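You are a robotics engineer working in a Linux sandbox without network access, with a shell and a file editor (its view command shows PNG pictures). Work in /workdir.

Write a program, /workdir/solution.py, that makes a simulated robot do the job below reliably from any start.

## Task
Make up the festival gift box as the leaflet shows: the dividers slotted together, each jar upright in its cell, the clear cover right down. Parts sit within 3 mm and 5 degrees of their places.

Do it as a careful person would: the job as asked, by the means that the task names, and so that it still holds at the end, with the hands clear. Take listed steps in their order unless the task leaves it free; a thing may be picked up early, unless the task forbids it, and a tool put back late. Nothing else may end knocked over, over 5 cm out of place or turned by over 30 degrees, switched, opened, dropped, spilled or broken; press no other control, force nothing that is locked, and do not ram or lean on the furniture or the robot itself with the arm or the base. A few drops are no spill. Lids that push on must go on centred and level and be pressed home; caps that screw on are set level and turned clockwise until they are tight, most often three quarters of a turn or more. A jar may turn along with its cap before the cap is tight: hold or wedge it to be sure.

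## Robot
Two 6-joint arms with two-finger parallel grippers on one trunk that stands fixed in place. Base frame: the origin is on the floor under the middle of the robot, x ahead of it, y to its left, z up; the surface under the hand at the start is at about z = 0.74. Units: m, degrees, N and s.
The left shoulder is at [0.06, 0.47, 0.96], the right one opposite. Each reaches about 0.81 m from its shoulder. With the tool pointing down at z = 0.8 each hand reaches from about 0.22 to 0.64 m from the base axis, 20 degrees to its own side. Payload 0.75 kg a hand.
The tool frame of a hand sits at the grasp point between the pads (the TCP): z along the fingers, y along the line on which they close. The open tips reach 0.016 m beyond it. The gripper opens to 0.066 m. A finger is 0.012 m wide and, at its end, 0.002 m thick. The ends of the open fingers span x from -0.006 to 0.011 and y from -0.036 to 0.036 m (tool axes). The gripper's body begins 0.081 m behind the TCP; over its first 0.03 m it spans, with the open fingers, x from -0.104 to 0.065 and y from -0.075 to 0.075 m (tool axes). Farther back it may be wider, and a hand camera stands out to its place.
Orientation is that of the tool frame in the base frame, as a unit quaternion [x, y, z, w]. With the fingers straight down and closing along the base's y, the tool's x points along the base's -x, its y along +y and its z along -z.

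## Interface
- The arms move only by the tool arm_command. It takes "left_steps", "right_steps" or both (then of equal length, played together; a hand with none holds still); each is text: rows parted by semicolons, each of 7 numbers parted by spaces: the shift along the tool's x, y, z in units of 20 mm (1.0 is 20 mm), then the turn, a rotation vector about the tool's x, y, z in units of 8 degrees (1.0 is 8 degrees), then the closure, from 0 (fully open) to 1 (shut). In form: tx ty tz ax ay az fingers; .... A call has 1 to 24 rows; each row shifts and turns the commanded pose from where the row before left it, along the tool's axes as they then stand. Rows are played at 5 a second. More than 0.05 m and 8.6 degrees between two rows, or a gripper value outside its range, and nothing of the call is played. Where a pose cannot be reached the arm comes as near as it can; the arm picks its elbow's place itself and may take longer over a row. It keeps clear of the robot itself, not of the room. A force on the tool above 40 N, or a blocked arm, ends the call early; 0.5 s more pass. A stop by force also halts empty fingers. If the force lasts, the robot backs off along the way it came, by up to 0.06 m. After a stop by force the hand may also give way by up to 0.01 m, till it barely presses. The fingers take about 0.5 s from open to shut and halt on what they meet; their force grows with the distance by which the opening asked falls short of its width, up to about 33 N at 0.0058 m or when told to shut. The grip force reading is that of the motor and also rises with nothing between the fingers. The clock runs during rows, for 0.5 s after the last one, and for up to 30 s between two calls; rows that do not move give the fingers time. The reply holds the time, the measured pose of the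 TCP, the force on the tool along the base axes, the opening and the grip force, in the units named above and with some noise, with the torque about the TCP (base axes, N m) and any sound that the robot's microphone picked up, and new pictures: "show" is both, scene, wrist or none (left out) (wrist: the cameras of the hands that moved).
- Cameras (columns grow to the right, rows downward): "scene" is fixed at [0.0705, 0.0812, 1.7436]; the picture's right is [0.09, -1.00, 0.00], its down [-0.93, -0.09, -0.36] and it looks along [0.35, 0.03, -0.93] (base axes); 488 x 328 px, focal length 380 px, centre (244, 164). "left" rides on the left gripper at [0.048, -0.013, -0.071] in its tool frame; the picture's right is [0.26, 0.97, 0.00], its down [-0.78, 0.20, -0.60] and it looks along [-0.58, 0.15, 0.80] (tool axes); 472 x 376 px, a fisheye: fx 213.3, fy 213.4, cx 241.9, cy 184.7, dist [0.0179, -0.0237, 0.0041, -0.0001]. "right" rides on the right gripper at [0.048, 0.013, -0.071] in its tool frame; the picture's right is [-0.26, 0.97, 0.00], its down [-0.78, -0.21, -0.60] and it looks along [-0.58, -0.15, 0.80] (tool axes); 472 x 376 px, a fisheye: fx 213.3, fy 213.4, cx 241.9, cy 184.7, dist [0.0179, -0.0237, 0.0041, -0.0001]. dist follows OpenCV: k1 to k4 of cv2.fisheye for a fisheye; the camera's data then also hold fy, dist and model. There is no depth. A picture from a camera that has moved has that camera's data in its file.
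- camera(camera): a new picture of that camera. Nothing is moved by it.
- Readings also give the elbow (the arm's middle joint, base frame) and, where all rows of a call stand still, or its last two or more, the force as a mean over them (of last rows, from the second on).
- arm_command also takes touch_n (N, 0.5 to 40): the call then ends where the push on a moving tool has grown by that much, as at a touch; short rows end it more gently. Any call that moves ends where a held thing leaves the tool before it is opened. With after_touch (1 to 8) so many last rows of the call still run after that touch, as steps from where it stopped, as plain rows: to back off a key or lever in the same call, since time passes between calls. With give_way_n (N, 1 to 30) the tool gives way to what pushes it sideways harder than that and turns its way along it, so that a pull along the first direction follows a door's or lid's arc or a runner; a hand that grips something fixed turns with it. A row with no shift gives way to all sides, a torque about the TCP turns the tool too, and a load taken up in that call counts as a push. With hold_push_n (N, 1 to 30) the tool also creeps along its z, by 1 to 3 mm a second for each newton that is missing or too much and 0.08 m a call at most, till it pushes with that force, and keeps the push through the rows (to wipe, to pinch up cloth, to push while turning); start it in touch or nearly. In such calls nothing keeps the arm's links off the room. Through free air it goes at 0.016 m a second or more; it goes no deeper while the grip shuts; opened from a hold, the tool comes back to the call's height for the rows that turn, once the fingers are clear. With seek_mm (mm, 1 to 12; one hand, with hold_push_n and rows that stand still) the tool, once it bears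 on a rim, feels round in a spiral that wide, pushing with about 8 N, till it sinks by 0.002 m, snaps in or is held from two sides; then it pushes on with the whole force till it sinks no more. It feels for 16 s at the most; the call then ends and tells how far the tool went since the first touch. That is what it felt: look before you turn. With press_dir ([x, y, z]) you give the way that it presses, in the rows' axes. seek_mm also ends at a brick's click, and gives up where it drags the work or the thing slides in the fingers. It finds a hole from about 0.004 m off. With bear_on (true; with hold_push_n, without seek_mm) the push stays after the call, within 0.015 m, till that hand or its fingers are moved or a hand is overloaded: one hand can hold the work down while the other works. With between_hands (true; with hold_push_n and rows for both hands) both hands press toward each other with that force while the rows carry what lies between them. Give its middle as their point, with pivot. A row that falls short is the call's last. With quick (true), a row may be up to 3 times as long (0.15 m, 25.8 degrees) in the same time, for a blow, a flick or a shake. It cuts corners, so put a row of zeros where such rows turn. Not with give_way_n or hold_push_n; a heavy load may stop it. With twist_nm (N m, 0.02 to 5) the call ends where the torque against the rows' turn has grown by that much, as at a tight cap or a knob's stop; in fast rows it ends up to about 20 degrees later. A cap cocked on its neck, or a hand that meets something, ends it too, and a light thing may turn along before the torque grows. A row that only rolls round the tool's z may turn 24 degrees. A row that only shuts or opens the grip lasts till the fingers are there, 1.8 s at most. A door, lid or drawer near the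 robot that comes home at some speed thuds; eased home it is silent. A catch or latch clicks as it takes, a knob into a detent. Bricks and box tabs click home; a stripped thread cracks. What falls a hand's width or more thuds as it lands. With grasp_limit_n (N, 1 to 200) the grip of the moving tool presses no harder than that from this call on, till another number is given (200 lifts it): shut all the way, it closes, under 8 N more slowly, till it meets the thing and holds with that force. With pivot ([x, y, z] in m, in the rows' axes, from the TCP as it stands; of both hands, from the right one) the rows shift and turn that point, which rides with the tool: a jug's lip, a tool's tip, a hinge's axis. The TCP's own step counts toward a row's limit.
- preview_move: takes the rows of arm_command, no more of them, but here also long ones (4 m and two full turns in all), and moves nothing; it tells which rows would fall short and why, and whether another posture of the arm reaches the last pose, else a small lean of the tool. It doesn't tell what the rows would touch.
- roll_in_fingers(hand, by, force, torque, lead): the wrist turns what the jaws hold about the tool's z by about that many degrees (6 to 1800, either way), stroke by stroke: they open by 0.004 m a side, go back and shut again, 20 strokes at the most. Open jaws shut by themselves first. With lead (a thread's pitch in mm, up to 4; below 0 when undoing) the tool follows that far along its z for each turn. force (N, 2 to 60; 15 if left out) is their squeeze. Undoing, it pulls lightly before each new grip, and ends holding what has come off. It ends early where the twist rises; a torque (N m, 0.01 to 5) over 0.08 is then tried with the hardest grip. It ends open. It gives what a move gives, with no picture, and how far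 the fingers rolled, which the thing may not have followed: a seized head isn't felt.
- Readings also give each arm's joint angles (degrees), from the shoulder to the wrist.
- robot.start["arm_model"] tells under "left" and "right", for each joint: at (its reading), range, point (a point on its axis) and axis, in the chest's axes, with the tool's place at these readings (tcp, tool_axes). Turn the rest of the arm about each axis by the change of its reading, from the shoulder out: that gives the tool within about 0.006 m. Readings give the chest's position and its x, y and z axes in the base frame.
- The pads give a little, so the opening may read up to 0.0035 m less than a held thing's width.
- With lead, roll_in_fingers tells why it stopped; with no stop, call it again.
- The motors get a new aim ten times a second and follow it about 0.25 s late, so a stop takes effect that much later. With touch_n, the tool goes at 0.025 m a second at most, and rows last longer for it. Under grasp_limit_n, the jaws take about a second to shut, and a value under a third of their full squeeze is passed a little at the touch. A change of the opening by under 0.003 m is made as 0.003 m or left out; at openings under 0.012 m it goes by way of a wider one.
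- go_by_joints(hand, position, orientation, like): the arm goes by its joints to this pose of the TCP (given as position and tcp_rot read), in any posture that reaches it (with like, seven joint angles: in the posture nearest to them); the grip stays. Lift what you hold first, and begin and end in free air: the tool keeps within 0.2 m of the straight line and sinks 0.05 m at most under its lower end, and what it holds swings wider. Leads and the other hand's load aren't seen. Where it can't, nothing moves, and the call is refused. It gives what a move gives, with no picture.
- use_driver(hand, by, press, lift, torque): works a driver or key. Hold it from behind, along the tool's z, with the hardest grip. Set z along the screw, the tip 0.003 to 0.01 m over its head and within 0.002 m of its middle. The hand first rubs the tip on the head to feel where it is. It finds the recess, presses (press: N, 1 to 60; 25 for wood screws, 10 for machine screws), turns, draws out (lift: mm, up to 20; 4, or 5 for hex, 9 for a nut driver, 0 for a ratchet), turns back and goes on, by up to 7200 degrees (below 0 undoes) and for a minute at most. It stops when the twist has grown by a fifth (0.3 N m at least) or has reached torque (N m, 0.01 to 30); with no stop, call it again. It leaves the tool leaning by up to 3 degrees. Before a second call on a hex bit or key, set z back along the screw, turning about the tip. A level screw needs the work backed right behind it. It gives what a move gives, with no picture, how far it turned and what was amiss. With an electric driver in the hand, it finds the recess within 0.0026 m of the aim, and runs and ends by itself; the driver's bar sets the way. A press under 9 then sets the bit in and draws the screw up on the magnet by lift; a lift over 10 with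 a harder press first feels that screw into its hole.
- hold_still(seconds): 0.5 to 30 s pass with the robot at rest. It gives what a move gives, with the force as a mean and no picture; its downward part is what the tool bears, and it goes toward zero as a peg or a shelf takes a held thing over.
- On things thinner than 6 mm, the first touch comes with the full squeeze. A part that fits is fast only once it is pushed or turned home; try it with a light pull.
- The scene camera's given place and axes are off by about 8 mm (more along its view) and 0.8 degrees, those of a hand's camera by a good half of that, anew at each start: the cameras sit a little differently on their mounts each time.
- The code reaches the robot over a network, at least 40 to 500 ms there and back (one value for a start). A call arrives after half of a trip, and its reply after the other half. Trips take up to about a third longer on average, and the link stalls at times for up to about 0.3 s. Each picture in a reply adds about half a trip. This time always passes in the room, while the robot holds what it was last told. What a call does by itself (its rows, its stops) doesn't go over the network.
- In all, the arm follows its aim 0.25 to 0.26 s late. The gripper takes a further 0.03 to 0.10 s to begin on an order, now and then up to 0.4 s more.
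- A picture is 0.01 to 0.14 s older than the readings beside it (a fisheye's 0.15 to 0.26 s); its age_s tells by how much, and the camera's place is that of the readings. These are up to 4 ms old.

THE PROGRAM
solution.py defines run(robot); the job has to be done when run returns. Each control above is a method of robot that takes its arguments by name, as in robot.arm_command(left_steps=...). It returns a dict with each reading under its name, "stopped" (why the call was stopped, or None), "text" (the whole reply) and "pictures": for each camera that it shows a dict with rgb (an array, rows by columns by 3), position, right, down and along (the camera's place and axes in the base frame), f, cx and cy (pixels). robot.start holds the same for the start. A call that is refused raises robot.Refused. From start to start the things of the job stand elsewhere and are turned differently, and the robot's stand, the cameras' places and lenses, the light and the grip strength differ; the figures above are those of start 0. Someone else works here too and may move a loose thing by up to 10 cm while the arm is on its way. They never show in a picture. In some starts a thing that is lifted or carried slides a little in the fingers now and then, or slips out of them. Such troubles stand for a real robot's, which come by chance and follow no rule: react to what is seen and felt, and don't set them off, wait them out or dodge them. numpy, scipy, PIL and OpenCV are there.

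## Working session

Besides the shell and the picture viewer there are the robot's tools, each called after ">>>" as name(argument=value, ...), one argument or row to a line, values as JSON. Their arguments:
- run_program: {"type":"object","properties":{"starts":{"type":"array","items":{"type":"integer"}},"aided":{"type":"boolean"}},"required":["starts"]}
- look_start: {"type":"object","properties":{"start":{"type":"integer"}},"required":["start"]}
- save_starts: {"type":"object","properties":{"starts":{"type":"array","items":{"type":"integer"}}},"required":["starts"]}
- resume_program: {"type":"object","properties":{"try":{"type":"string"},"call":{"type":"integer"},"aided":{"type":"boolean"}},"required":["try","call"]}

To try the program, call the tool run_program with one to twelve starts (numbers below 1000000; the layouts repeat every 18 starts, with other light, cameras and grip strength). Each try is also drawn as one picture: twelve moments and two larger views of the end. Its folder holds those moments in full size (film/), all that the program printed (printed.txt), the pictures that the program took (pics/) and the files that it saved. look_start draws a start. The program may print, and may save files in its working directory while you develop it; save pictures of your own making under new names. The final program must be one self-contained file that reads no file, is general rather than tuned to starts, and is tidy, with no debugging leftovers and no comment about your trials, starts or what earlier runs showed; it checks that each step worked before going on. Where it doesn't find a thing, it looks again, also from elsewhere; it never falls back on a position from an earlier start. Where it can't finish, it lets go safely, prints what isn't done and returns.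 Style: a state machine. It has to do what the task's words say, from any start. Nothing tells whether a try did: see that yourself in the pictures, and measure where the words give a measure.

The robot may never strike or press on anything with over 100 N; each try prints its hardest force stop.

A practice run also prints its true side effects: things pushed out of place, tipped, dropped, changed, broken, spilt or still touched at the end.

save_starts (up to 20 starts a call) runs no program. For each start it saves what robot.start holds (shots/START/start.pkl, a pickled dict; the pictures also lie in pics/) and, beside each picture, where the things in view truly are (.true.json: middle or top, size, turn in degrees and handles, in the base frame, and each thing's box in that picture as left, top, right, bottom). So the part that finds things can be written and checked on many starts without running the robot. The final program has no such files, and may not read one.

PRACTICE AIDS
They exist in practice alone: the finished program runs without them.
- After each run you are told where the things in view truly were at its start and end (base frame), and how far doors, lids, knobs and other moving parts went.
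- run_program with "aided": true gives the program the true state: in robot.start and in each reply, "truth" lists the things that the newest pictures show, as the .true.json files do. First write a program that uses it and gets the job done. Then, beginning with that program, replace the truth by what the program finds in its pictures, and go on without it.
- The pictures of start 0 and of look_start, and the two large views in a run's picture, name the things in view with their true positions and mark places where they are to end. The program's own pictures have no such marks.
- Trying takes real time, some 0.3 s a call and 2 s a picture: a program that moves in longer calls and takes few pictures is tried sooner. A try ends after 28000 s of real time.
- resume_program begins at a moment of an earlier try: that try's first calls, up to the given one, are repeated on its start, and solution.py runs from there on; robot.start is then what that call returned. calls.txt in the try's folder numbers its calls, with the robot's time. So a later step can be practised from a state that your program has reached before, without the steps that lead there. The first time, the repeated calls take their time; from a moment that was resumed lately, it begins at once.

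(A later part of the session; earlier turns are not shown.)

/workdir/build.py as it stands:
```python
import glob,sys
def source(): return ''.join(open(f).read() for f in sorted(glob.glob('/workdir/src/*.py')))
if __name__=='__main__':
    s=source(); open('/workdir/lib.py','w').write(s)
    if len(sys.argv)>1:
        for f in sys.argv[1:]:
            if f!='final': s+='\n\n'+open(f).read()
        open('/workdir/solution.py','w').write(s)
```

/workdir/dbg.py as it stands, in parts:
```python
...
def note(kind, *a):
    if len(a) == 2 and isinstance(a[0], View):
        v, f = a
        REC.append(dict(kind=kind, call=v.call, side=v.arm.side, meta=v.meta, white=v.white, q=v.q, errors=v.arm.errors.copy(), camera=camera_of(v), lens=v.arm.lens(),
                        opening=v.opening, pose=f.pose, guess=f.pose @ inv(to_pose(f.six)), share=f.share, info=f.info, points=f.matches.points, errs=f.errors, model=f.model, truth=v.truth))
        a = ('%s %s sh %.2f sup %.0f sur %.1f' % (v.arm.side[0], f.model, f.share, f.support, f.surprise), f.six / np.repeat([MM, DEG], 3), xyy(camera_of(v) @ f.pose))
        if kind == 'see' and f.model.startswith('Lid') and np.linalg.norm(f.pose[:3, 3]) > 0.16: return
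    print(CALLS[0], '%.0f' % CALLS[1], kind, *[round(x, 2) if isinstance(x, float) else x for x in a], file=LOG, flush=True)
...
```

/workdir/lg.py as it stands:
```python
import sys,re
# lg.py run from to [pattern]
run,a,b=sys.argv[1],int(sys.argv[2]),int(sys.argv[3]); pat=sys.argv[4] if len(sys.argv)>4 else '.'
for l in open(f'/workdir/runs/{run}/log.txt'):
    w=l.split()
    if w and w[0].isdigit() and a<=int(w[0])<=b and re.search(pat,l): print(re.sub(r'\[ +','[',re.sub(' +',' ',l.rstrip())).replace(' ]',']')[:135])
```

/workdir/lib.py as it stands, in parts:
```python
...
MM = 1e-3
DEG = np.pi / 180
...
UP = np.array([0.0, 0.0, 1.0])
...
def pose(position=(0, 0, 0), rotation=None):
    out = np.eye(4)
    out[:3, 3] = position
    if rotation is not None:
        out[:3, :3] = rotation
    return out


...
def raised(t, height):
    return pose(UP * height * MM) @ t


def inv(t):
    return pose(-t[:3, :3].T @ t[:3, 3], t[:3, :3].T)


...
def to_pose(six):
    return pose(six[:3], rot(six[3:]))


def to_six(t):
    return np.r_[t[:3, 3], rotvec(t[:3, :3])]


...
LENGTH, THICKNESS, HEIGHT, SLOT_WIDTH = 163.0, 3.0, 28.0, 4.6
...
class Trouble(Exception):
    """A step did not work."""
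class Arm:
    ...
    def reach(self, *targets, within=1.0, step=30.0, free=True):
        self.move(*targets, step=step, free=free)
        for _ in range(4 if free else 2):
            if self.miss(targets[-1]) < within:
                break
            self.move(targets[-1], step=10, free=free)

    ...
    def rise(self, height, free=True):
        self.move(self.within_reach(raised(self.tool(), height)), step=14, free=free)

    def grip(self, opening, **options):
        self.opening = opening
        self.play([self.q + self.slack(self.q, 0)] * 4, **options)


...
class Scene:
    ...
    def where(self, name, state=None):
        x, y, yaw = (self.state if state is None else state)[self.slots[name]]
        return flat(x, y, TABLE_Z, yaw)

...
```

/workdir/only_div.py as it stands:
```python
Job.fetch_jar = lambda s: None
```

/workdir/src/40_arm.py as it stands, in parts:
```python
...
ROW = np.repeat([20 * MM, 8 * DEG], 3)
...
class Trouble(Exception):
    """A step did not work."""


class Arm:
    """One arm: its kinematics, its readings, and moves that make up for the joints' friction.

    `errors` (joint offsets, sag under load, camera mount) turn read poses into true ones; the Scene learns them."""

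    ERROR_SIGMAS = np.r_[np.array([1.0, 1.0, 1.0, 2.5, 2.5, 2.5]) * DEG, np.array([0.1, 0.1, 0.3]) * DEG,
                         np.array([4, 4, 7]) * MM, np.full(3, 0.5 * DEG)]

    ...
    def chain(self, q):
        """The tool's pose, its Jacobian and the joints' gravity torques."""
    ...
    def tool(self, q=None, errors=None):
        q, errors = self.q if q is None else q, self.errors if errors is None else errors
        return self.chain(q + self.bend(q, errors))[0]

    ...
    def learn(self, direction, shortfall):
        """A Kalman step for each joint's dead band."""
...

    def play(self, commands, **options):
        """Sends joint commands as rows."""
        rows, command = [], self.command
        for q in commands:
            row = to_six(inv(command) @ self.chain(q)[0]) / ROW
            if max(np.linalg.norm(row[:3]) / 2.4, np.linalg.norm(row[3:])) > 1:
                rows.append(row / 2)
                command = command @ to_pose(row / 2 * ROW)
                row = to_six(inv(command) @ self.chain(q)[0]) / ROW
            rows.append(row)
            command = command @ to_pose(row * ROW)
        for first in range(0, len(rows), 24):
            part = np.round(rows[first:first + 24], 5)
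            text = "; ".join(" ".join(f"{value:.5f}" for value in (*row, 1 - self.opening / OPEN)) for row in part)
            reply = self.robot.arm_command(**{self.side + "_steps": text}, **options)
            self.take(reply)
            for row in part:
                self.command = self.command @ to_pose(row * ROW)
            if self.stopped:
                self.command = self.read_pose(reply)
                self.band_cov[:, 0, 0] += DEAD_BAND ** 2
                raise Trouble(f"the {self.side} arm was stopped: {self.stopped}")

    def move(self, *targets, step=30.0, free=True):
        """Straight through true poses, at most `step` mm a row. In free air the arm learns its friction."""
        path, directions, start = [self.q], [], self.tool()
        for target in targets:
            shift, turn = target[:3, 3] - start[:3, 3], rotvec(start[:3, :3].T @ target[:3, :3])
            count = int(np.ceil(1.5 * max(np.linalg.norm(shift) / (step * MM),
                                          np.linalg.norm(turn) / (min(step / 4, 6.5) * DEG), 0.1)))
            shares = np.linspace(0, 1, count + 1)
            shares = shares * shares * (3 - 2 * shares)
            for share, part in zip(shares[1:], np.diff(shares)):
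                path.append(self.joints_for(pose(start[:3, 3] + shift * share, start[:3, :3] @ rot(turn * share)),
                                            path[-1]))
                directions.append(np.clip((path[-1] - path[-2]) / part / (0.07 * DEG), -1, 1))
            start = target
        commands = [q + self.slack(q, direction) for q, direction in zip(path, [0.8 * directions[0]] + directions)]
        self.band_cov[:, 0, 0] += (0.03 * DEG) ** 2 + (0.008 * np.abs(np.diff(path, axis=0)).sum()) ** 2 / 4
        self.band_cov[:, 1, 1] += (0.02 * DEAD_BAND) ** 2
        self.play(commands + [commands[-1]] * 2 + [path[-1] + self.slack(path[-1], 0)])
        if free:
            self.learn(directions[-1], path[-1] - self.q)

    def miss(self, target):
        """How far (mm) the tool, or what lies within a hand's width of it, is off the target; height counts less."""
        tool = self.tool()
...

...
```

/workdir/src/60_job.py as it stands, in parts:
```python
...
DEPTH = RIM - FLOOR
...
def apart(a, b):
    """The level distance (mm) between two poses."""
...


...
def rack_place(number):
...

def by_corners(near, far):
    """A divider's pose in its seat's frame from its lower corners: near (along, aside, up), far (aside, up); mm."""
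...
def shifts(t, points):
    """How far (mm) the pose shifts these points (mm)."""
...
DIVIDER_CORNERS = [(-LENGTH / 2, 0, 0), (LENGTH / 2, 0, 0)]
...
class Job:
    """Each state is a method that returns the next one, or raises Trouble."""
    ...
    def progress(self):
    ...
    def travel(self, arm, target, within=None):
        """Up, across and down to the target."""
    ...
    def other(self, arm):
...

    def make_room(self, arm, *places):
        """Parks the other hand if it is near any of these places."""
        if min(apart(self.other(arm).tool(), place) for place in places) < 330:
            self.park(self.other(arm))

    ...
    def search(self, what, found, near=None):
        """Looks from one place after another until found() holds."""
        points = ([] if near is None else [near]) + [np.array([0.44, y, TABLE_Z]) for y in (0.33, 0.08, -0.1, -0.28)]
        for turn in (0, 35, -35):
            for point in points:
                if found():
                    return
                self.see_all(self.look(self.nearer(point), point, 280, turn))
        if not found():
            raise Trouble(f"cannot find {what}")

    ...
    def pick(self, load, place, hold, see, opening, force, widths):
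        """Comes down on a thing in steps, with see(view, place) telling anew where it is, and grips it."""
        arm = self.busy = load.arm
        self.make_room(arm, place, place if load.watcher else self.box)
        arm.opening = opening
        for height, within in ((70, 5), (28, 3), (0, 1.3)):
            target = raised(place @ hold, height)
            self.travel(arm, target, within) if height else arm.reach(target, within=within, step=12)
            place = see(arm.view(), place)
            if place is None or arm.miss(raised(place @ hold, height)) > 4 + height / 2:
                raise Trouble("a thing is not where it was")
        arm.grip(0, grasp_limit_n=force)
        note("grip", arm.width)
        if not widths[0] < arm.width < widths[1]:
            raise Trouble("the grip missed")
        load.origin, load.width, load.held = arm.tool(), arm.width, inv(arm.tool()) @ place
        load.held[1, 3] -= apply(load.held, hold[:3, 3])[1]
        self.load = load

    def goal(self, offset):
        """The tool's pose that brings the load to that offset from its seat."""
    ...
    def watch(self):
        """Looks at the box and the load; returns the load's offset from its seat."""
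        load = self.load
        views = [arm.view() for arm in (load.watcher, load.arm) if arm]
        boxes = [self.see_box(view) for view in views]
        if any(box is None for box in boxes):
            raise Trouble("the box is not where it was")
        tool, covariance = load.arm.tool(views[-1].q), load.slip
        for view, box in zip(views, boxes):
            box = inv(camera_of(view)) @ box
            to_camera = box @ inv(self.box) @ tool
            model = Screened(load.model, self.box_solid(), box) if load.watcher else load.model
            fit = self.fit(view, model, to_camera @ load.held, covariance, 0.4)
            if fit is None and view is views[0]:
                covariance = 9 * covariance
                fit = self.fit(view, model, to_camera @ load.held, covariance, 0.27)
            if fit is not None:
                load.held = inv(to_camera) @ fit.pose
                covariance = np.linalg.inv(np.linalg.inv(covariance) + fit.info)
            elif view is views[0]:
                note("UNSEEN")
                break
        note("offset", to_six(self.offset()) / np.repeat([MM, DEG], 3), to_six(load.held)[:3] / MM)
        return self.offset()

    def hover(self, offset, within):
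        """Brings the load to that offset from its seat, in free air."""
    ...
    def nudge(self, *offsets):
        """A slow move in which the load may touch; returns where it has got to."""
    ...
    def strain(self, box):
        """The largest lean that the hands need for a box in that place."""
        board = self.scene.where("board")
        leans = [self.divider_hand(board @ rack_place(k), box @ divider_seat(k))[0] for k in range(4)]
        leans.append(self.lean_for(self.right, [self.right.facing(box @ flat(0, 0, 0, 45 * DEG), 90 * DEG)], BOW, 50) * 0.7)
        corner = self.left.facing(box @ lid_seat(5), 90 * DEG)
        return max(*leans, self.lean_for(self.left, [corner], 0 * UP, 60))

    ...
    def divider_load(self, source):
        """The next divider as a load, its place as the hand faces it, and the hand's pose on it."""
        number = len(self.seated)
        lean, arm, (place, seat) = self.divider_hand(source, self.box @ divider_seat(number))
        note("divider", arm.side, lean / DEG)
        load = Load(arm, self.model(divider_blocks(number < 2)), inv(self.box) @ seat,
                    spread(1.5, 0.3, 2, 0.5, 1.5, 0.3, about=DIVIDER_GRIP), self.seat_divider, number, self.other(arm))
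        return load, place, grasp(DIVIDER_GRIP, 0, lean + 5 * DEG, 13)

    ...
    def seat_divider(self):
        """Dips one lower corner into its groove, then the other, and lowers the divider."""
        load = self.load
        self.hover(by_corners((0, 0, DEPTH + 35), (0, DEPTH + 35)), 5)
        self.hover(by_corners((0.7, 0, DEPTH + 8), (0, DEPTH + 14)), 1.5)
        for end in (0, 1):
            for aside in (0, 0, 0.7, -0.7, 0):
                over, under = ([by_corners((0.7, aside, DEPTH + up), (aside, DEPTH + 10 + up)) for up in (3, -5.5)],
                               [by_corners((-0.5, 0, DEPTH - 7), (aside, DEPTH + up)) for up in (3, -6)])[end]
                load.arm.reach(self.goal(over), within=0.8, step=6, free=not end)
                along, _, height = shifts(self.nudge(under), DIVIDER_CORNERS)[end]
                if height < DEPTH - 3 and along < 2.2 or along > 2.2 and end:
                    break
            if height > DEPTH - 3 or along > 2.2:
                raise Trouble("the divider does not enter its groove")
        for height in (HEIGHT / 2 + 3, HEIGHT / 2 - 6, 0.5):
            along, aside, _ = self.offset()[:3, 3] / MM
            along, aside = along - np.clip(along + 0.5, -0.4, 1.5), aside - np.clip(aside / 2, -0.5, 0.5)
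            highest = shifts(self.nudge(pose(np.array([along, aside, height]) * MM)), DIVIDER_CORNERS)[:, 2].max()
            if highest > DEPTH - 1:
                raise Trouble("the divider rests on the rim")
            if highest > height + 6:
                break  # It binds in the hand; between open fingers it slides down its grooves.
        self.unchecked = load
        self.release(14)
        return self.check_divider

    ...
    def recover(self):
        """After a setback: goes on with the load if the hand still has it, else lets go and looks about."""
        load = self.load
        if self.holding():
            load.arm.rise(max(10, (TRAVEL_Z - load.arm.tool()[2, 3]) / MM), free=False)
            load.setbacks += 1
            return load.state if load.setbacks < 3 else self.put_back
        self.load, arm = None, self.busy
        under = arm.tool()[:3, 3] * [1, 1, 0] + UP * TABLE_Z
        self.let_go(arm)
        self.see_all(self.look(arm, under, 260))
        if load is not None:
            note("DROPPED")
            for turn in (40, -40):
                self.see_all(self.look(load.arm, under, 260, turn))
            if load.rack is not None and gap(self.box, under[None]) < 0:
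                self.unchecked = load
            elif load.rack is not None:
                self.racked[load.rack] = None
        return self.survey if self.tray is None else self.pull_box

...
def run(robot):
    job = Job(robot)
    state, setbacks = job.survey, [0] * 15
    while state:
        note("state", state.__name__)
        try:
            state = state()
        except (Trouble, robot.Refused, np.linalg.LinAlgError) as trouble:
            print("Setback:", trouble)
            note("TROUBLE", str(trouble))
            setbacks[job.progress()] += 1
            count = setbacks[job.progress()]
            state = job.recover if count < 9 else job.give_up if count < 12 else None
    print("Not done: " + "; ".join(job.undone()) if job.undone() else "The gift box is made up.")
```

```bash
cd /workdir && python3 - <<'E'
s=open('src/60_job.py').read()
def rep(a,b):
    global s
    assert s.count(a)==1,(s.count(a),a)
    s=s.replace(a,b)
rep('''                if height < DEPTH - 3 and along < 2.2 or along > 2.2 and end:
                    break
            if height > DEPTH - 3 or along > 2.2:
                raise Trouble("the divider does not enter its groove")
''','''                if along > 2.3:
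                    raise Trouble("the divider has slid out of its groove")
                if height < DEPTH - 3:
                    break
            else:
                raise Trouble("the divider does not enter its groove")
''')
rep("load.setbacks < 3","load.setbacks < 4")
rep('''        board = self.scene.where("board")
        load, place, hold = self.divider_load(board @ rack_place(rack))''','''        self.racked[rack] = self.racked.pop(rack)  # If this one fails, the others come first.
        board = self.scene.where("board")
        load, place, hold = self.divider_load(board @ rack_place(rack))''')
open('src/60_job.py','w').write(s)
E
cat > test_putback.py <<'E'
DONE = set()
def wrap_state(name, count):
    old = getattr(Job, name)
    def state(s):
        key = (name, s.load.number)
        if key not in DONE and (s.load.number in count):
            DONE.add(key); s.hover(pose(UP * 75 * MM), 5); note('PUTBACK', name); return s.put_back
        return old(s)
    state.__name__ = name; setattr(Job, name, state)
wrap_state('seat_divider', (0, 1, 2, 3)); wrap_state('seat_jar', (0,)); wrap_state('seat_cover', (None,))
_seat = Job.seat_jar
def seat_jar(s):
    if s.load.number in (2, 4, 6, 8) and ('drop', s.load.number) not in DONE:
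        DONE.add(('drop', s.load.number)); arm = s.load.arm
        arm.rise(50); arm.grip(60); note('TESTDROP'); raise Trouble('test drop')
    return _seat(s)
Job.seat_jar = seat_jar
E
python3 build.py dbg.py test_putback.py
```

```text
(no output)
```

>>> run_program(
  starts=[2,5,13,14],
  aided=true,
)

```text
start 2: the program ran to its end; ended at 113 s after 55 calls; force stops 0; side effects: gift divider1 is still touched; picture: runs/017_start2/film.png
truly, at the start (base frame, m): gift box middle [0.484, 0.145, 0.757], turned 1.0 degrees; card divider middle [0.278, -0.116, 0.764], turned -89.0 degrees; card divider middle [0.313, -0.116, 0.764], turned -89.0 degrees; card divider middle [0.348, -0.115, 0.764], turned -89.0 degrees; card divider middle [0.383, -0.115, 0.764], turned -89.0 degrees; aloo sev jar middle [0.402, 0.383, 0.77], turned -114.0 degrees; ratlami sev jar middle [0.469, 0.453, 0.77], turned -77.0 degrees; aloo sev jar middle [0.333, 0.45, 0.77], turned -90.0 degrees; ratlami sev jar middle [0.336, 0.314, 0.77], turned -103.0 degrees; gathiya jar middle [0.472, 0.317, 0.77], turned -66.0 degrees; ratlami sev jar middle [0.47, 0.385, 0.77], turned -79.0 degrees; aloo sev jar middle [0.334, 0.382, 0.77], turned -92.0 degrees; ratlami sev jar middle [0.404, 0.315, 0.77], turned -105.0 degrees; aloo sev jar middle [0.401, 0.451, 0.77], turned -68.0 degrees; clear cover middle [0.519, -0.199, 0.788], turned -169.0 degrees; divider board middle [0.428, -0.114, 0.749], turned -89.0 degrees
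truly, at the end (base frame, m): gift box middle [0.349, 0.095, 0.757], turned 1.0 degrees; card divider middle [0.306, -0.061, 0.792], turned -66.0 degrees; card divider middle [0.312, -0.115, 0.764], turned -89.0 degrees; card divider middle [0.348, -0.115, 0.764], turned -89.0 degrees; card divider middle [0.383, -0.115, 0.764], turned -89.0 degrees; aloo sev jar middle [0.402, 0.383, 0.77], turned -114.0 degrees; ratlami sev jar middle [0.469, 0.453, 0.77], turned -77.0 degrees; aloo sev jar middle [0.333, 0.45, 0.77], turned -90.0 degrees; ratlami sev jar middle [0.336, 0.314, 0.77], turned -103.0 degrees; gathiya jar middle [0.472, 0.317, 0.77], turned -66.0 degrees; ratlami sev jar middle [0.47, 0.385, 0.77], turned -79.0 degrees; aloo sev jar middle [0.334, 0.382, 0.77], turned -92.0 degrees; ratlami sev jar middle [0.404, 0.315, 0.77], turned -105.0 degrees; aloo sev jar middle [0.401, 0.451, 0.77], turned -68.0 degrees; clear cover middle [0.519, -0.199, 0.788], turned -169.0 degrees; divider board middle [0.428, -0.114, 0.749], turned -89.0 degrees
Setback: row 1 steps farther than a row can; nothing moved
Setback: row 1 steps farther than a row can; nothing moved
Setback: row 1 steps farther than a row can; nothing moved
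Setback: row 1 steps farther than a row can; nothing moved
Setback: row 1 steps farther than a row can; nothing moved
Setback: row 1 steps farther than a row can; nothing moved
Setback: row 1 steps farther than a row can; nothing moved
Setback: row 1 steps farther than a row can; nothing moved
Setback: row 1 steps farther than a row can; nothing moved
Setback: row 1 steps farther than a row can; nothing moved
Setback: row 1 steps farther than a row can; nothing moved
Setback: row 1 steps farther than a row can; nothing moved
Not done: divider 1 is not seated; divider 2 is not seated; divider 3 is not seated; divider 4 is not seated; the pink jar is not in its place in cell (0, 0); the orange jar is not in its place in cell (0, -1); the orange jar is not in its place in cell (1, 0); the orange jar is not in its place in cell (-1, 0); the orange jar is not in its place in cell (0, 1); the blue jar is not in its place in cell (1, -1); the blue jar is not in its place in cell (-1, -1); the blue jar is not in its place in cell (1, 1); the blue jar is not in its place in cell (-1, 1); the cover is not right down
real 123 cpu 11

start 5: the program ran to its end; ended at 1700 s after 893 calls; force stops 0; side effects: gift aloo2 on the floor; picture: runs/017_start5/film.png
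truly, at the start (base frame, m): gift box middle [0.544, 0.041, 0.757], turned -20.0 degrees; card divider middle [0.33, -0.202, 0.764], turned -90.0 degrees; card divider middle [0.365, -0.202, 0.764], turned -90.0 degrees; card divider middle [0.4, -0.202, 0.764], turned -90.0 degrees; card divider middle [0.435, -0.203, 0.764], turned -90.0 degrees; aloo sev jar middle [0.452, 0.296, 0.77], turned -118.0 degrees; ratlami sev jar middle [0.524, 0.36, 0.77], turned -81.0 degrees; aloo sev jar middle [0.388, 0.368, 0.77], turned -94.0 degrees; ratlami sev jar middle [0.366, 0.241, 0.77], turned -7.0 degrees; gathiya jar middle [0.516, 0.224, 0.77], turned -70.0 degrees; ratlami sev jar middle [0.52, 0.292, 0.77], turned -83.0 degrees; aloo sev jar middle [0.384, 0.3, 0.77], turned -96.0 degrees; ratlami sev jar middle [0.448, 0.228, 0.77], turned -109.0 degrees; aloo sev jar middle [0.456, 0.364, 0.77], turned -72.0 degrees; clear cover middle [0.571, -0.201, 0.789], turned -176.0 degrees; jar tray middle [0.452, 0.296, 0.746], turned -93.0 degrees
truly, at the end (base frame, m): gift box middle [0.409, 0.033, 0.757], turned 8.0 degrees; card divider middle [0.413, 0.006, 0.759], turned -172.0 degrees; card divider middle [0.406, 0.059, 0.759], turned -172.0 degrees; card divider middle [0.435, 0.036, 0.759], turned -82.0 degrees; card divider middle [0.383, 0.029, 0.759], turned -82.0 degrees; aloo sev jar middle [0.468, -0.011, 0.771], turned -121.0 degrees; ratlami sev jar middle [0.402, 0.085, 0.771], turned -86.0 degrees; ratlami sev jar middle [0.462, 0.041, 0.771], turned -1.0 degrees; gathiya jar middle [0.41, 0.033, 0.771], turned -70.0 degrees; ratlami sev jar middle [0.356, 0.027, 0.771], turned -79.0 degrees; aloo sev jar middle [0.364, -0.026, 0.771],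 turned -93.0 degrees; ratlami sev jar middle [0.417, -0.02, 0.771], turned -99.0 degrees; aloo sev jar middle [0.454, 0.094, 0.771], turned -75.0 degrees; clear cover middle [0.565, -0.202, 0.789], turned -177.0 degrees; jar tray middle [0.452, 0.296, 0.746], turned -93.0 degrees; divider board middle [0.473, -0.203, 0.749], turned -91.0 degrees
Setback: a thing is not where it was
Setback: a thing is not where it was
Setback: test drop
Setback: test drop
Setback: test drop
Setback: test drop
Setback: cannot find a jar with a blue lid
Setback: cannot find a jar with a blue lid
Setback: cannot find a jar with a blue lid
Setback: cannot find a jar with a blue lid
Setback: cannot find a jar with a blue lid
Setback: cannot find a jar with a blue lid
Setback: cannot find a jar with a blue lid
Setback: cannot find a jar with a blue lid
Not done: the blue jar is not in its place in cell (-1, 1); the cover is not right down
real 1851 cpu 239

start 13: the program ran to its end; ended at 2036 s after 910 calls; force stops 0; side effects: gift aloo2 is still touched; picture: runs/017_start13/film.png
truly, at the start (base frame, m): gift box middle [0.456, 0.04, 0.757], turned -90.0 degrees; card divider middle [0.283, -0.182, 0.764], turned -92.0 degrees; card divider middle [0.318, -0.183, 0.764], turned -92.0 degrees; card divider middle [0.353, -0.184, 0.764], turned -92.0 degrees; card divider middle [0.388, -0.185, 0.764], turned -92.0 degrees; aloo sev jar middle [0.424, 0.279, 0.77], turned -114.0 degrees; ratlami sev jar middle [0.491, 0.347, 0.77], turned -77.0 degrees; aloo sev jar middle [0.355, 0.346, 0.77], turned -90.0 degrees; ratlami sev jar middle [0.356, 0.21, 0.77], turned -103.0 degrees; gathiya jar middle [0.492, 0.211, 0.77], turned -66.0 degrees;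 ratlami sev jar middle [0.492, 0.279, 0.77], turned -79.0 degrees; aloo sev jar middle [0.356, 0.278, 0.77], turned -92.0 degrees; ratlami sev jar middle [0.424, 0.211, 0.77], turned -105.0 degrees; aloo sev jar middle [0.423, 0.347, 0.77], turned -68.0 degrees; clear cover middle [0.506, -0.189, 0.789], turned -92.0 degrees; jar tray middle [0.424, 0.279, 0.746], turned -89.0 degrees
truly, at the end (base frame, m): gift box middle [0.352, 0.03, 0.757], turned -90.0 degrees; card divider middle [0.352, 0.003, 0.759], turned -180.0 degrees; card divider middle [0.351, 0.056, 0.759], turned -180.0 degrees; card divider middle [0.378, 0.03, 0.759], turned -90.0 degrees; card divider middle [0.325, 0.029, 0.759], turned -90.0 degrees; aloo sev jar middle [0.405, -0.024, 0.771], turned -106.0 degrees; ratlami sev jar middle [0.351, 0.083, 0.771], turned -77.0 degrees; aloo sev jar middle [0.205, 0.352, 0.764], turned -27.0 degrees; ratlami sev jar middle [0.351, -0.024, 0.771], turned -105.0 degrees; gathiya jar middle [0.351, 0.029, 0.771], turned -71.0 degrees; ratlami sev jar middle [0.298, 0.03, 0.771], turned -80.0 degrees; aloo sev jar middle [0.298, -0.024, 0.771], turned -89.0 degrees; ratlami sev jar middle [0.403, 0.03, 0.771], turned -103.0 degrees; aloo sev jar middle [0.403, 0.083, 0.771], turned -64.0 degrees; clear cover middle [0.502, -0.189, 0.789], turned -92.0 degrees; jar tray middle [0.424, 0.279, 0.746], turned -89.0 degrees
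Setback: a thing is not where it was
Setback: a thing is not where it was
Setback: test drop
Setback: test drop
Setback: test drop
Setback: test drop
Setback: cannot find a jar with a blue lid
Setback: cannot find a jar with a blue lid
Setback: cannot find a jar with a blue lid
Setback: cannot find a jar with a blue lid
Setback: cannot find a jar with a blue lid
Setback: cannot find a jar with a blue lid
Setback: cannot find a jar with a blue lid
Setback: cannot find a jar with a blue lid
Not done: the blue jar is not in its place in cell (-1, 1); the cover is not right down
real 2362 cpu 242

start 14: the program ran to its end; ended at 1397 s after 810 calls; force stops 0; side effects: none; picture: runs/017_start14/film.png
truly, at the start (base frame, m): gift box middle [0.493, 0.009, 0.757], turned -91.0 degrees; card divider middle [0.268, -0.236, 0.764], turned -86.0 degrees; card divider middle [0.302, -0.233, 0.764], turned -86.0 degrees; card divider middle [0.337, -0.231, 0.764], turned -86.0 degrees; card divider middle [0.372, -0.228, 0.764], turned -86.0 degrees; aloo sev jar middle [0.402, 0.293, 0.77], turned -115.0 degrees; ratlami sev jar middle [0.471, 0.361, 0.77], turned -78.0 degrees; aloo sev jar middle [0.335, 0.361, 0.77], turned -91.0 degrees; ratlami sev jar middle [0.334, 0.225, 0.77], turned -104.0 degrees; gathiya jar middle [0.469, 0.213, 0.77], turned -82.0 degrees; ratlami sev jar middle [0.47, 0.293, 0.77], turned -80.0 degrees; aloo sev jar middle [0.334, 0.293, 0.77], turned -93.0 degrees; ratlami sev jar middle [0.402, 0.225, 0.77], turned -106.0 degrees; aloo sev jar middle [0.403, 0.361, 0.77], turned -69.0 degrees; clear cover middle [0.54, -0.306, 0.787], turned 88.0 degrees; jar tray middle [0.402, 0.293, 0.746], turned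 -90.0 degrees
truly, at the end (base frame, m): gift box middle [0.33, 0.043, 0.757], turned -89.0 degrees; card divider middle [0.33, 0.017, 0.759], turned -179.0 degrees; card divider middle [0.329, 0.07, 0.759], turned -179.0 degrees; card divider middle [0.356, 0.044, 0.759], turned -89.0 degrees; card divider middle [0.303, 0.043, 0.759], turned -89.0 degrees; aloo sev jar middle [0.383, -0.009, 0.771], turned -113.0 degrees; ratlami sev jar middle [0.329, 0.098, 0.771], turned -78.0 degrees; aloo sev jar middle [0.275, 0.096, 0.771], turned -82.0 degrees; ratlami sev jar middle [0.33, -0.009, 0.771], turned -106.0 degrees; gathiya jar middle [0.329, 0.045, 0.771], turned -84.0 degrees; ratlami sev jar middle [0.276, 0.043, 0.771], turned -78.0 degrees; aloo sev jar middle [0.276, -0.011, 0.771], turned -96.0 degrees; ratlami sev jar middle [0.382, 0.044, 0.771], turned -104.0 degrees; aloo sev jar middle [0.382, 0.097, 0.771], turned -66.0 degrees; clear cover middle [0.33, 0.044, 0.784], turned 91.0 degrees; jar tray middle [0.403, 0.293, 0.746], turned -90.0 degrees
Setback: the divider does not enter its groove
Setback: the divider does not enter its groove
Setback: a thing is not where it was
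Setback: a thing is not where it was
Setback: test drop
Setback: test drop
Setback: test drop
Setback: test drop
The gift box is made up.
real 1688 cpu 123
```

```bash
cd /workdir && python3 lg.py 017_start2 28 56 'move|TROUBLE|state|PUT|TEXT|STOP|offset|divider' | cut -c1-170 | head -40; grep TEXT runs/017_start2/log.txt | cut -c1-400; grep -h TEXT runs/01[467]*/log.txt | cut -d' ' -f3- | cut -c1-200 | sed 's/[0-9.]\+/N/g' | sort | uniq -c
```

```text
28 73 state pull_box
28 73 state next_part
28 73 state fetch_divider
28 73 divider left 3.0
29 78 move l 198 [279.7 -65.5 848.1] err [1.14 1.37 -3.15] [0.32 0.05 -0.33] F [-3.3, 5.5, -2.3]
31 81 move l 40 [281.3 -66.8 808.5] err [1.96 0.72 -0.13] [0.27 -0.12 0.18] F [-1.1, 2.1, -1.9]
33 84 move l 28 [279.1 -68.4 779.3] err [0.3 -0.61 -1.49] [-0.16 -0.09 0.22] F [3.9, -9.6, -1.0]
36 88 move l C 22 [279.9 -69.6 805.3] err [0.29 -1.07 3.89] [-0.41 -0.03 0.15] F [3.6, -8.2, -0.1]
36 88 state seat_divider
38 96 move l 195 [300.9 119.1 850.6] err [-0.75 -0.13 0.9] [-0.18 -0.13 0.26] F [1.7, -2.0, -0.8]
39 101 move r 296 [245.4 -61.8 930.4] err [-1.9 2.83 5.92] [0.4 -0.6 0.21] F [0.3, -1.7, -1.2]
41 101 offset [-1.13 1.4 77.41 -0.05 0.45 0.58] [-45.48 0.22 36.36]
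41 101 PUTBACK seat_divider
41 101 state put_back
43 109 move l 194 [289.3 -18.7 806.3] err [9.7 49.84 1.85] [-0.31 -0.55 23.61] F [0.5, 0.3, 0.7]
43 109 TROUBLE row 1 steps farther than a row can; nothing moved
43 109 state recover
43 109 TROUBLE row 1 steps farther than a row can; nothing moved
43 109 state recover
43 109 TROUBLE row 1 steps farther than a row can; nothing moved
43 109 state recover
43 109 TROUBLE row 1 steps farther than a row can; nothing moved
43 109 state recover
43 109 TROUBLE row 1 steps farther than a row can; nothing moved
43 109 state recover
43 109 TROUBLE row 1 steps farther than a row can; nothing moved
43 109 state recover
43 109 TROUBLE row 1 steps farther than a row can; nothing moved
43 109 state recover
43 109 TROUBLE row 1 steps farther than a row can; nothing moved
43 109 state recover
43 109 TROUBLE row 1 steps farther than a row can; nothing moved
43 109 state give_up
43 109 TROUBLE row 1 steps farther than a row can; nothing moved
43 109 state give_up
43 109 TROUBLE row 1 steps farther than a row can; nothing moved
43 109 state give_up
43 109 TROUBLE row 1 steps farther than a row can; nothing moved
```

View /workdir/runs/017_start13/film.png

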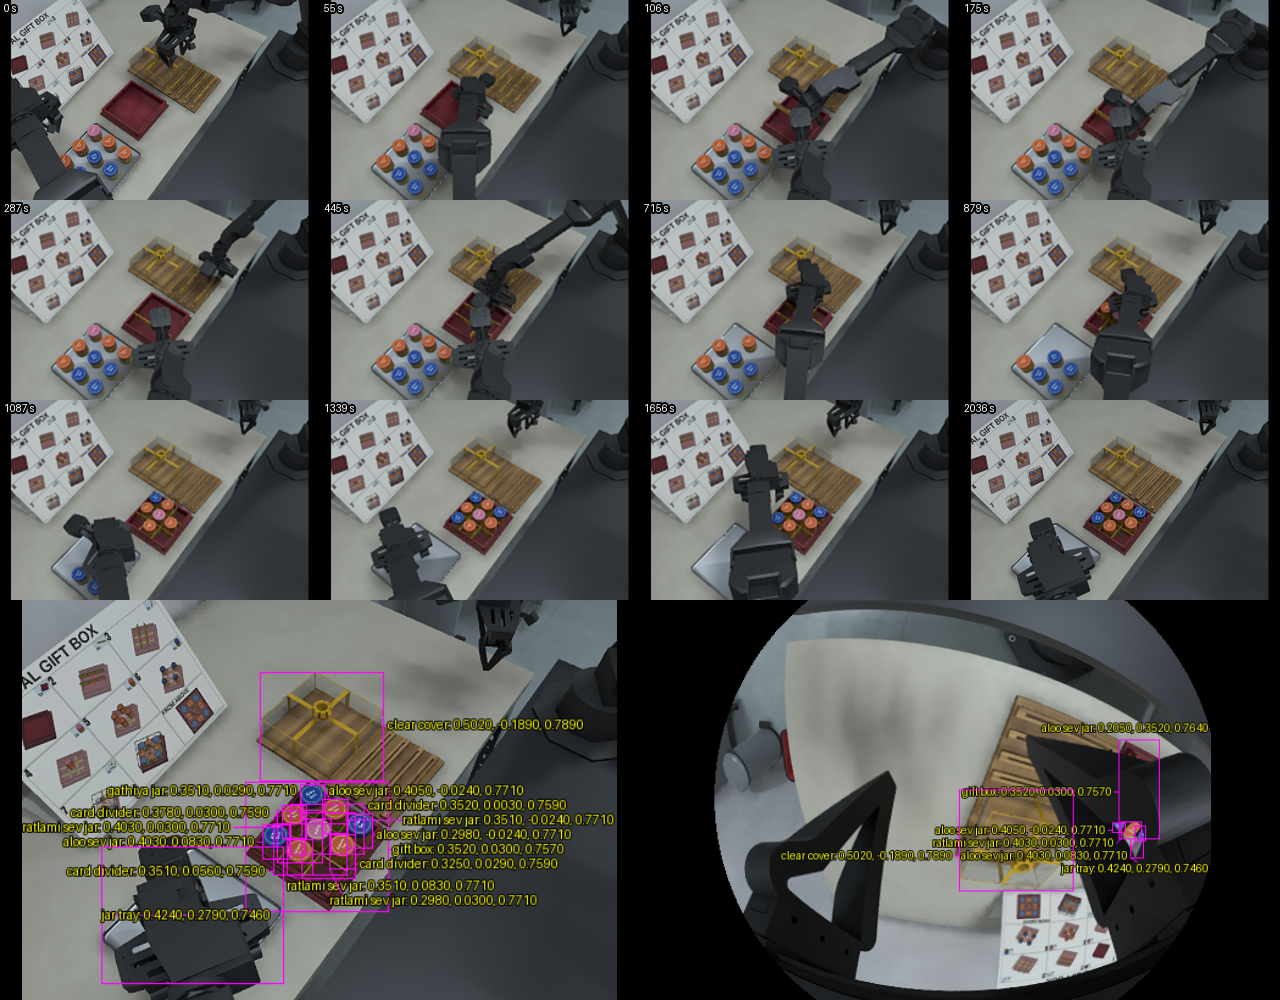

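```bash
cd /workdir && python3 - <<'E'
import re,glob,numpy as np
E=[]
for f in glob.glob('runs/01[67]_start*/log.txt'):
    for l in open(f):
        w=l.split()
        if len(w)>3 and w[2]=='move':
            A=re.findall(r'\[([^\]]*)\]',l); E.append((np.linalg.norm(np.array(A[1].split(),float)),np.linalg.norm(np.array(A[2].split(),float)),f[5:16],w[0],w[4]=='C'))
E.sort(reverse=True); print(len(E)); [print('%.1f %.1f'%e[:2],*e[2:]) for e in E[:10]]
E
python3 - <<'E'
def edit(path,pairs):
    s=open(path).read()
    for a,b in pairs:
        assert s.count(a)==1,(s.count(a),a)
        s=s.replace(a,b)
    open(path,'w').write(s)
edit('/workdir/src/40_arm.py',[('''            row = to_six(inv(command) @ self.chain(q)[0]) / ROW
            if max(np.linalg.norm(row[:3]) / 2.4, np.linalg.norm(row[3:])) > 1:
                rows.append(row / 2)
                command = command @ to_pose(row / 2 * ROW)
                row = to_six(inv(command) @ self.chain(q)[0]) / ROW
            rows.append(row)
            command = command @ to_pose(row * ROW)
''','''            aim, parts = self.chain(q)[0], 2
            while parts > 1:
                row = to_six(inv(command) @ aim) / ROW
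                parts = 1 + int(max(np.linalg.norm(row[:3]) / 2.4, np.linalg.norm(row[3:])))
                rows.append(row / parts)
                command = command @ to_pose(row / parts * ROW)
'''),('''        if free:
            self.learn(''','''        if self.miss(targets[-1]) > 25:
            self.grip(self.opening)
            raise Trouble(f"the {self.side} arm falls short")
        if free:
            self.learn('''),('''    """A step did not work."""
''','''    """A step did not work."""

    weight = 1


class Missing(Trouble):
    """A search of the whole table was in vain."""

    weight = 4
''')])
edit('/workdir/src/60_job.py',[('''    def make_room(self, arm, *places):
        """Parks the other hand if it is near any of these places."""
        if min(apart(self.other(arm).tool(), place) for place in places) < 330:''','''    def make_room(self, arm, place, room=330):
        """Parks the other hand if it is within that many mm of the place."""
        if apart(self.other(arm).tool(), place) < room:'''),
('''        self.make_room(arm, place, place if load.watcher else self.box)
''','''        self.make_room(arm, place)
        self.make_room(arm, self.box, 120 if load.watcher else 330)
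'''),('''        load = self.load
        self.travel(load.arm, raised(load.origin, 25), 2)''','''        load = self.load
        self.make_room(load.arm, load.origin)
        self.travel(load.arm, raised(load.origin, 25), 2)'''),
('raise Trouble(f"cannot find {what}")','raise Missing(f"cannot find {what}")'),
('setbacks[job.progress()] += 1','setbacks[job.progress()] += getattr(trouble, "weight", 1)'),
('job.recover if count < 9 else job.give_up if count < 12 else None','job.recover if count < 10 else job.give_up if count < 16 else None')])
E
python3 build.py dbg.py; python3 lg.py 017_start14 0 420 'TROUBLE|offset' | grep -B8 "not enter" | cut -c1-75
```

```text
4631
50.8 23.6 017_start2/ 43 False
12.5 1.6 017_start5/ 21 False
11.2 1.3 016_start9/ 27 False
10.7 0.4 016_start1/ 485 False
10.4 0.9 016_start17 38 False
10.0 0.6 016_start17 11 False
10.0 0.8 016_start9/ 221 False
9.9 1.1 016_start12 457 True
9.8 0.6 016_start17 435 False
9.7 1.5 016_start3/ 120 False
68 153 offset [-0.27 1.66 72.38 0.43 -0.62 0.05] [-45.47 -0.35 36.78]
72 157 offset [1.31 -1.48 37. -0.65 -1.39 -0.2] [-45.02 -0.57 38.16]
80 168 offset [0.18 0.03 29.96 0.09 -3.35 -0.05] [-44.43 -0.99 39.19]
86 176 offset [1.19 0.34 26.21 0.02 -1.01 -0.19] [-45.27 -1.06 37.59]
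92 184 offset [-0.52 -0.2 27.78 0.1 -0.26 -0.23] [-44.69 -1.32 38.25]
96 189 offset [-0.13 1.16 28.84 0.11 -1.05 0.55] [-45. -1.3 36.93]
100 194 offset [-0.59 -0.58 25.99 0.4 -0.98 -0.26] [-45.3 -1.35 36.54]
105 201 offset [0.11 0.79 26.03 0.2 -1.73 0.63] [-45.99 -1.4 36.14]
105 201 TROUBLE the divider does not enter its groove
--
113 211 offset [0.94 -0.04 41.84 0.12 -2.08 -0.06] [-45.72 -1.32 36.08]
118 217 offset [1.25 0.86 33.05 0.29 -3.65 0.05] [-45.75 -1.31 36.05]
126 228 offset [0.6 -0.15 28.7 -0.23 -3.65 -0.2] [-45.64 -1.24 35.67]
130 233 offset [-0.5 0.83 28.11 0.36 -0.73 0.39] [-45.7 -1.33 35.98]
136 241 offset [-0.8 0.44 28.05 0.66 -0.57 0.71] [-45.98 -1.22 36.11]
142 249 offset [0.48 1.94 30.32 0.72 -1.25 1.22] [-46.26 -1.19 35.6]
148 257 offset [-2.01 2.3 29.93 0.41 0.61 0.29] [-45.7 -1.16 35.67]
154 266 offset [-0.31 0.78 27.54 0.6 -1.14 0.72] [-46.4 -1.05 34.1]
154 266 TROUBLE the divider does not enter its groove
```

```bash
cd /workdir && cat > d2.py <<'E'
import re,glob,sys,numpy as np
# dip statistics: d2.py glob
A0=[];A1=[]
for f in sorted(glob.glob('runs/%s_start*/log.txt'%sys.argv[1])):
    st=None; last=None; phase=0
    for l in open(f):
        w=l.split()
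        if len(w)<3: continue
        if w[2]=='state': st=w[3]; phase=0
        if st!='seat_divider': continue
        if w[2]=='move':
            A=re.findall(r'\[([^\]]*)\]',l); last=(' C ' in l, np.array(A[1].split(),float),np.array(A[2].split(),float))
        if w[2]=='offset' and last and last[0] and phase<2:
            o=np.array(re.findall(r'\[([^\]]*)\]',l)[0].split(),float)
            p,y=np.radians(o[4]),np.radians(o[5])
            c=[(o[0],o[1]-81.5*y,o[2]+81.5*p),(o[0],o[1]+81.5*y,o[2]-81.5*p)][phase^int(len(sys.argv)>3)]
            (A0,A1)[phase].append(c); phase+= c[2]<float(sys.argv[2])
for A in (A0,A1):
    A=np.array(A); ok=A[:,2]<float(sys.argv[2]); print(len(A),'ok %.2f'%ok.mean(),'along ok %.2f±%.2f'%(A[ok,0].mean(),A[ok,0].std()),'fail %.2f±%.2f'%(A[~ok,0].mean(),A[~ok,0].std()),'aside ok %.2f±%.2f'%(A[ok,1].mean(),A[ok,1].std()),'fail %.2f±%.2f'%(A[~ok,1].mean(),A[~ok,1].std()))
    print('  heights',np.histogram(A[:,2],np.arange(20,34))[0])
E
python3 d2.py '01[46]' 28.2; python3 d2.py 017 27
```

```text
90 ok 0.76 along ok 0.52±0.77 fail 0.97±0.72 aside ok 0.07±0.58 fail 0.38±0.82
  heights [ 0  0  1  1 11 19 18 15 16  7  0  2  0]
90 ok 0.73 along ok -0.19±0.76 fail 1.22±1.24 aside ok -0.08±0.68 fail -0.48±1.76
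  heights [ 1  1  4  4 17 16 10 10 15  3  7  1  1]
16 ok 0.88 along ok 0.35±0.43 fail 0.90±0.35 aside ok 0.15±0.39 fail 0.48±0.31
  heights [1 1 1 3 5 2 1 1 1 0 0 0 0]
23 ok 0.52 along ok -0.50±0.58 fail -0.14±0.92 aside ok -0.04±0.59 fail 1.35±1.30
  heights [2 2 0 3 4 1 0 2 4 3 1 0 1]
```

```bash
cd /workdir && cp src/60_job.py /tmp/60_job_v17.py && python3 - <<'E'
s=open('src/60_job.py').read()
i=s.index("        self.hover(by_corners((0.7, 0, DEPTH + 8)"); j=s.index("        for height in (HEIGHT / 2 + 3")
s=s[:i]+'''        self.hover(by_corners((-0.7, 0, DEPTH + 14), (0, DEPTH + 8)), 1.5)
        for end in (1, 0):
            for aside in (0, 0, 0.7, -0.7, 0):
                over, under = ([by_corners((0.2, aside, DEPTH + up), (0, DEPTH - 7)) for up in (3, -6)],
                               [by_corners((-0.8, aside, DEPTH + 10 + up), (aside, DEPTH + up)) for up in (3, -5.5)])[end]
                load.arm.reach(self.goal(over), within=0.8, step=6, free=end == 1)
                along, _, height = shifts(self.nudge(under), DIVIDER_CORNERS)[end]
                if along < -2.6:
                    raise Trouble("the divider has slid out of its groove")
                if height < DEPTH - 3:
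                    break
            else:
                raise Trouble("the divider does not enter its groove")
'''+s[j:]
s=s.replace("lean + 5 * DEG, 13)","lean + 8 * DEG, 13)")
open('src/60_job.py','w').write(s)
E
python3 build.py dbg.py only_div.py
```

```text
(no output)
```

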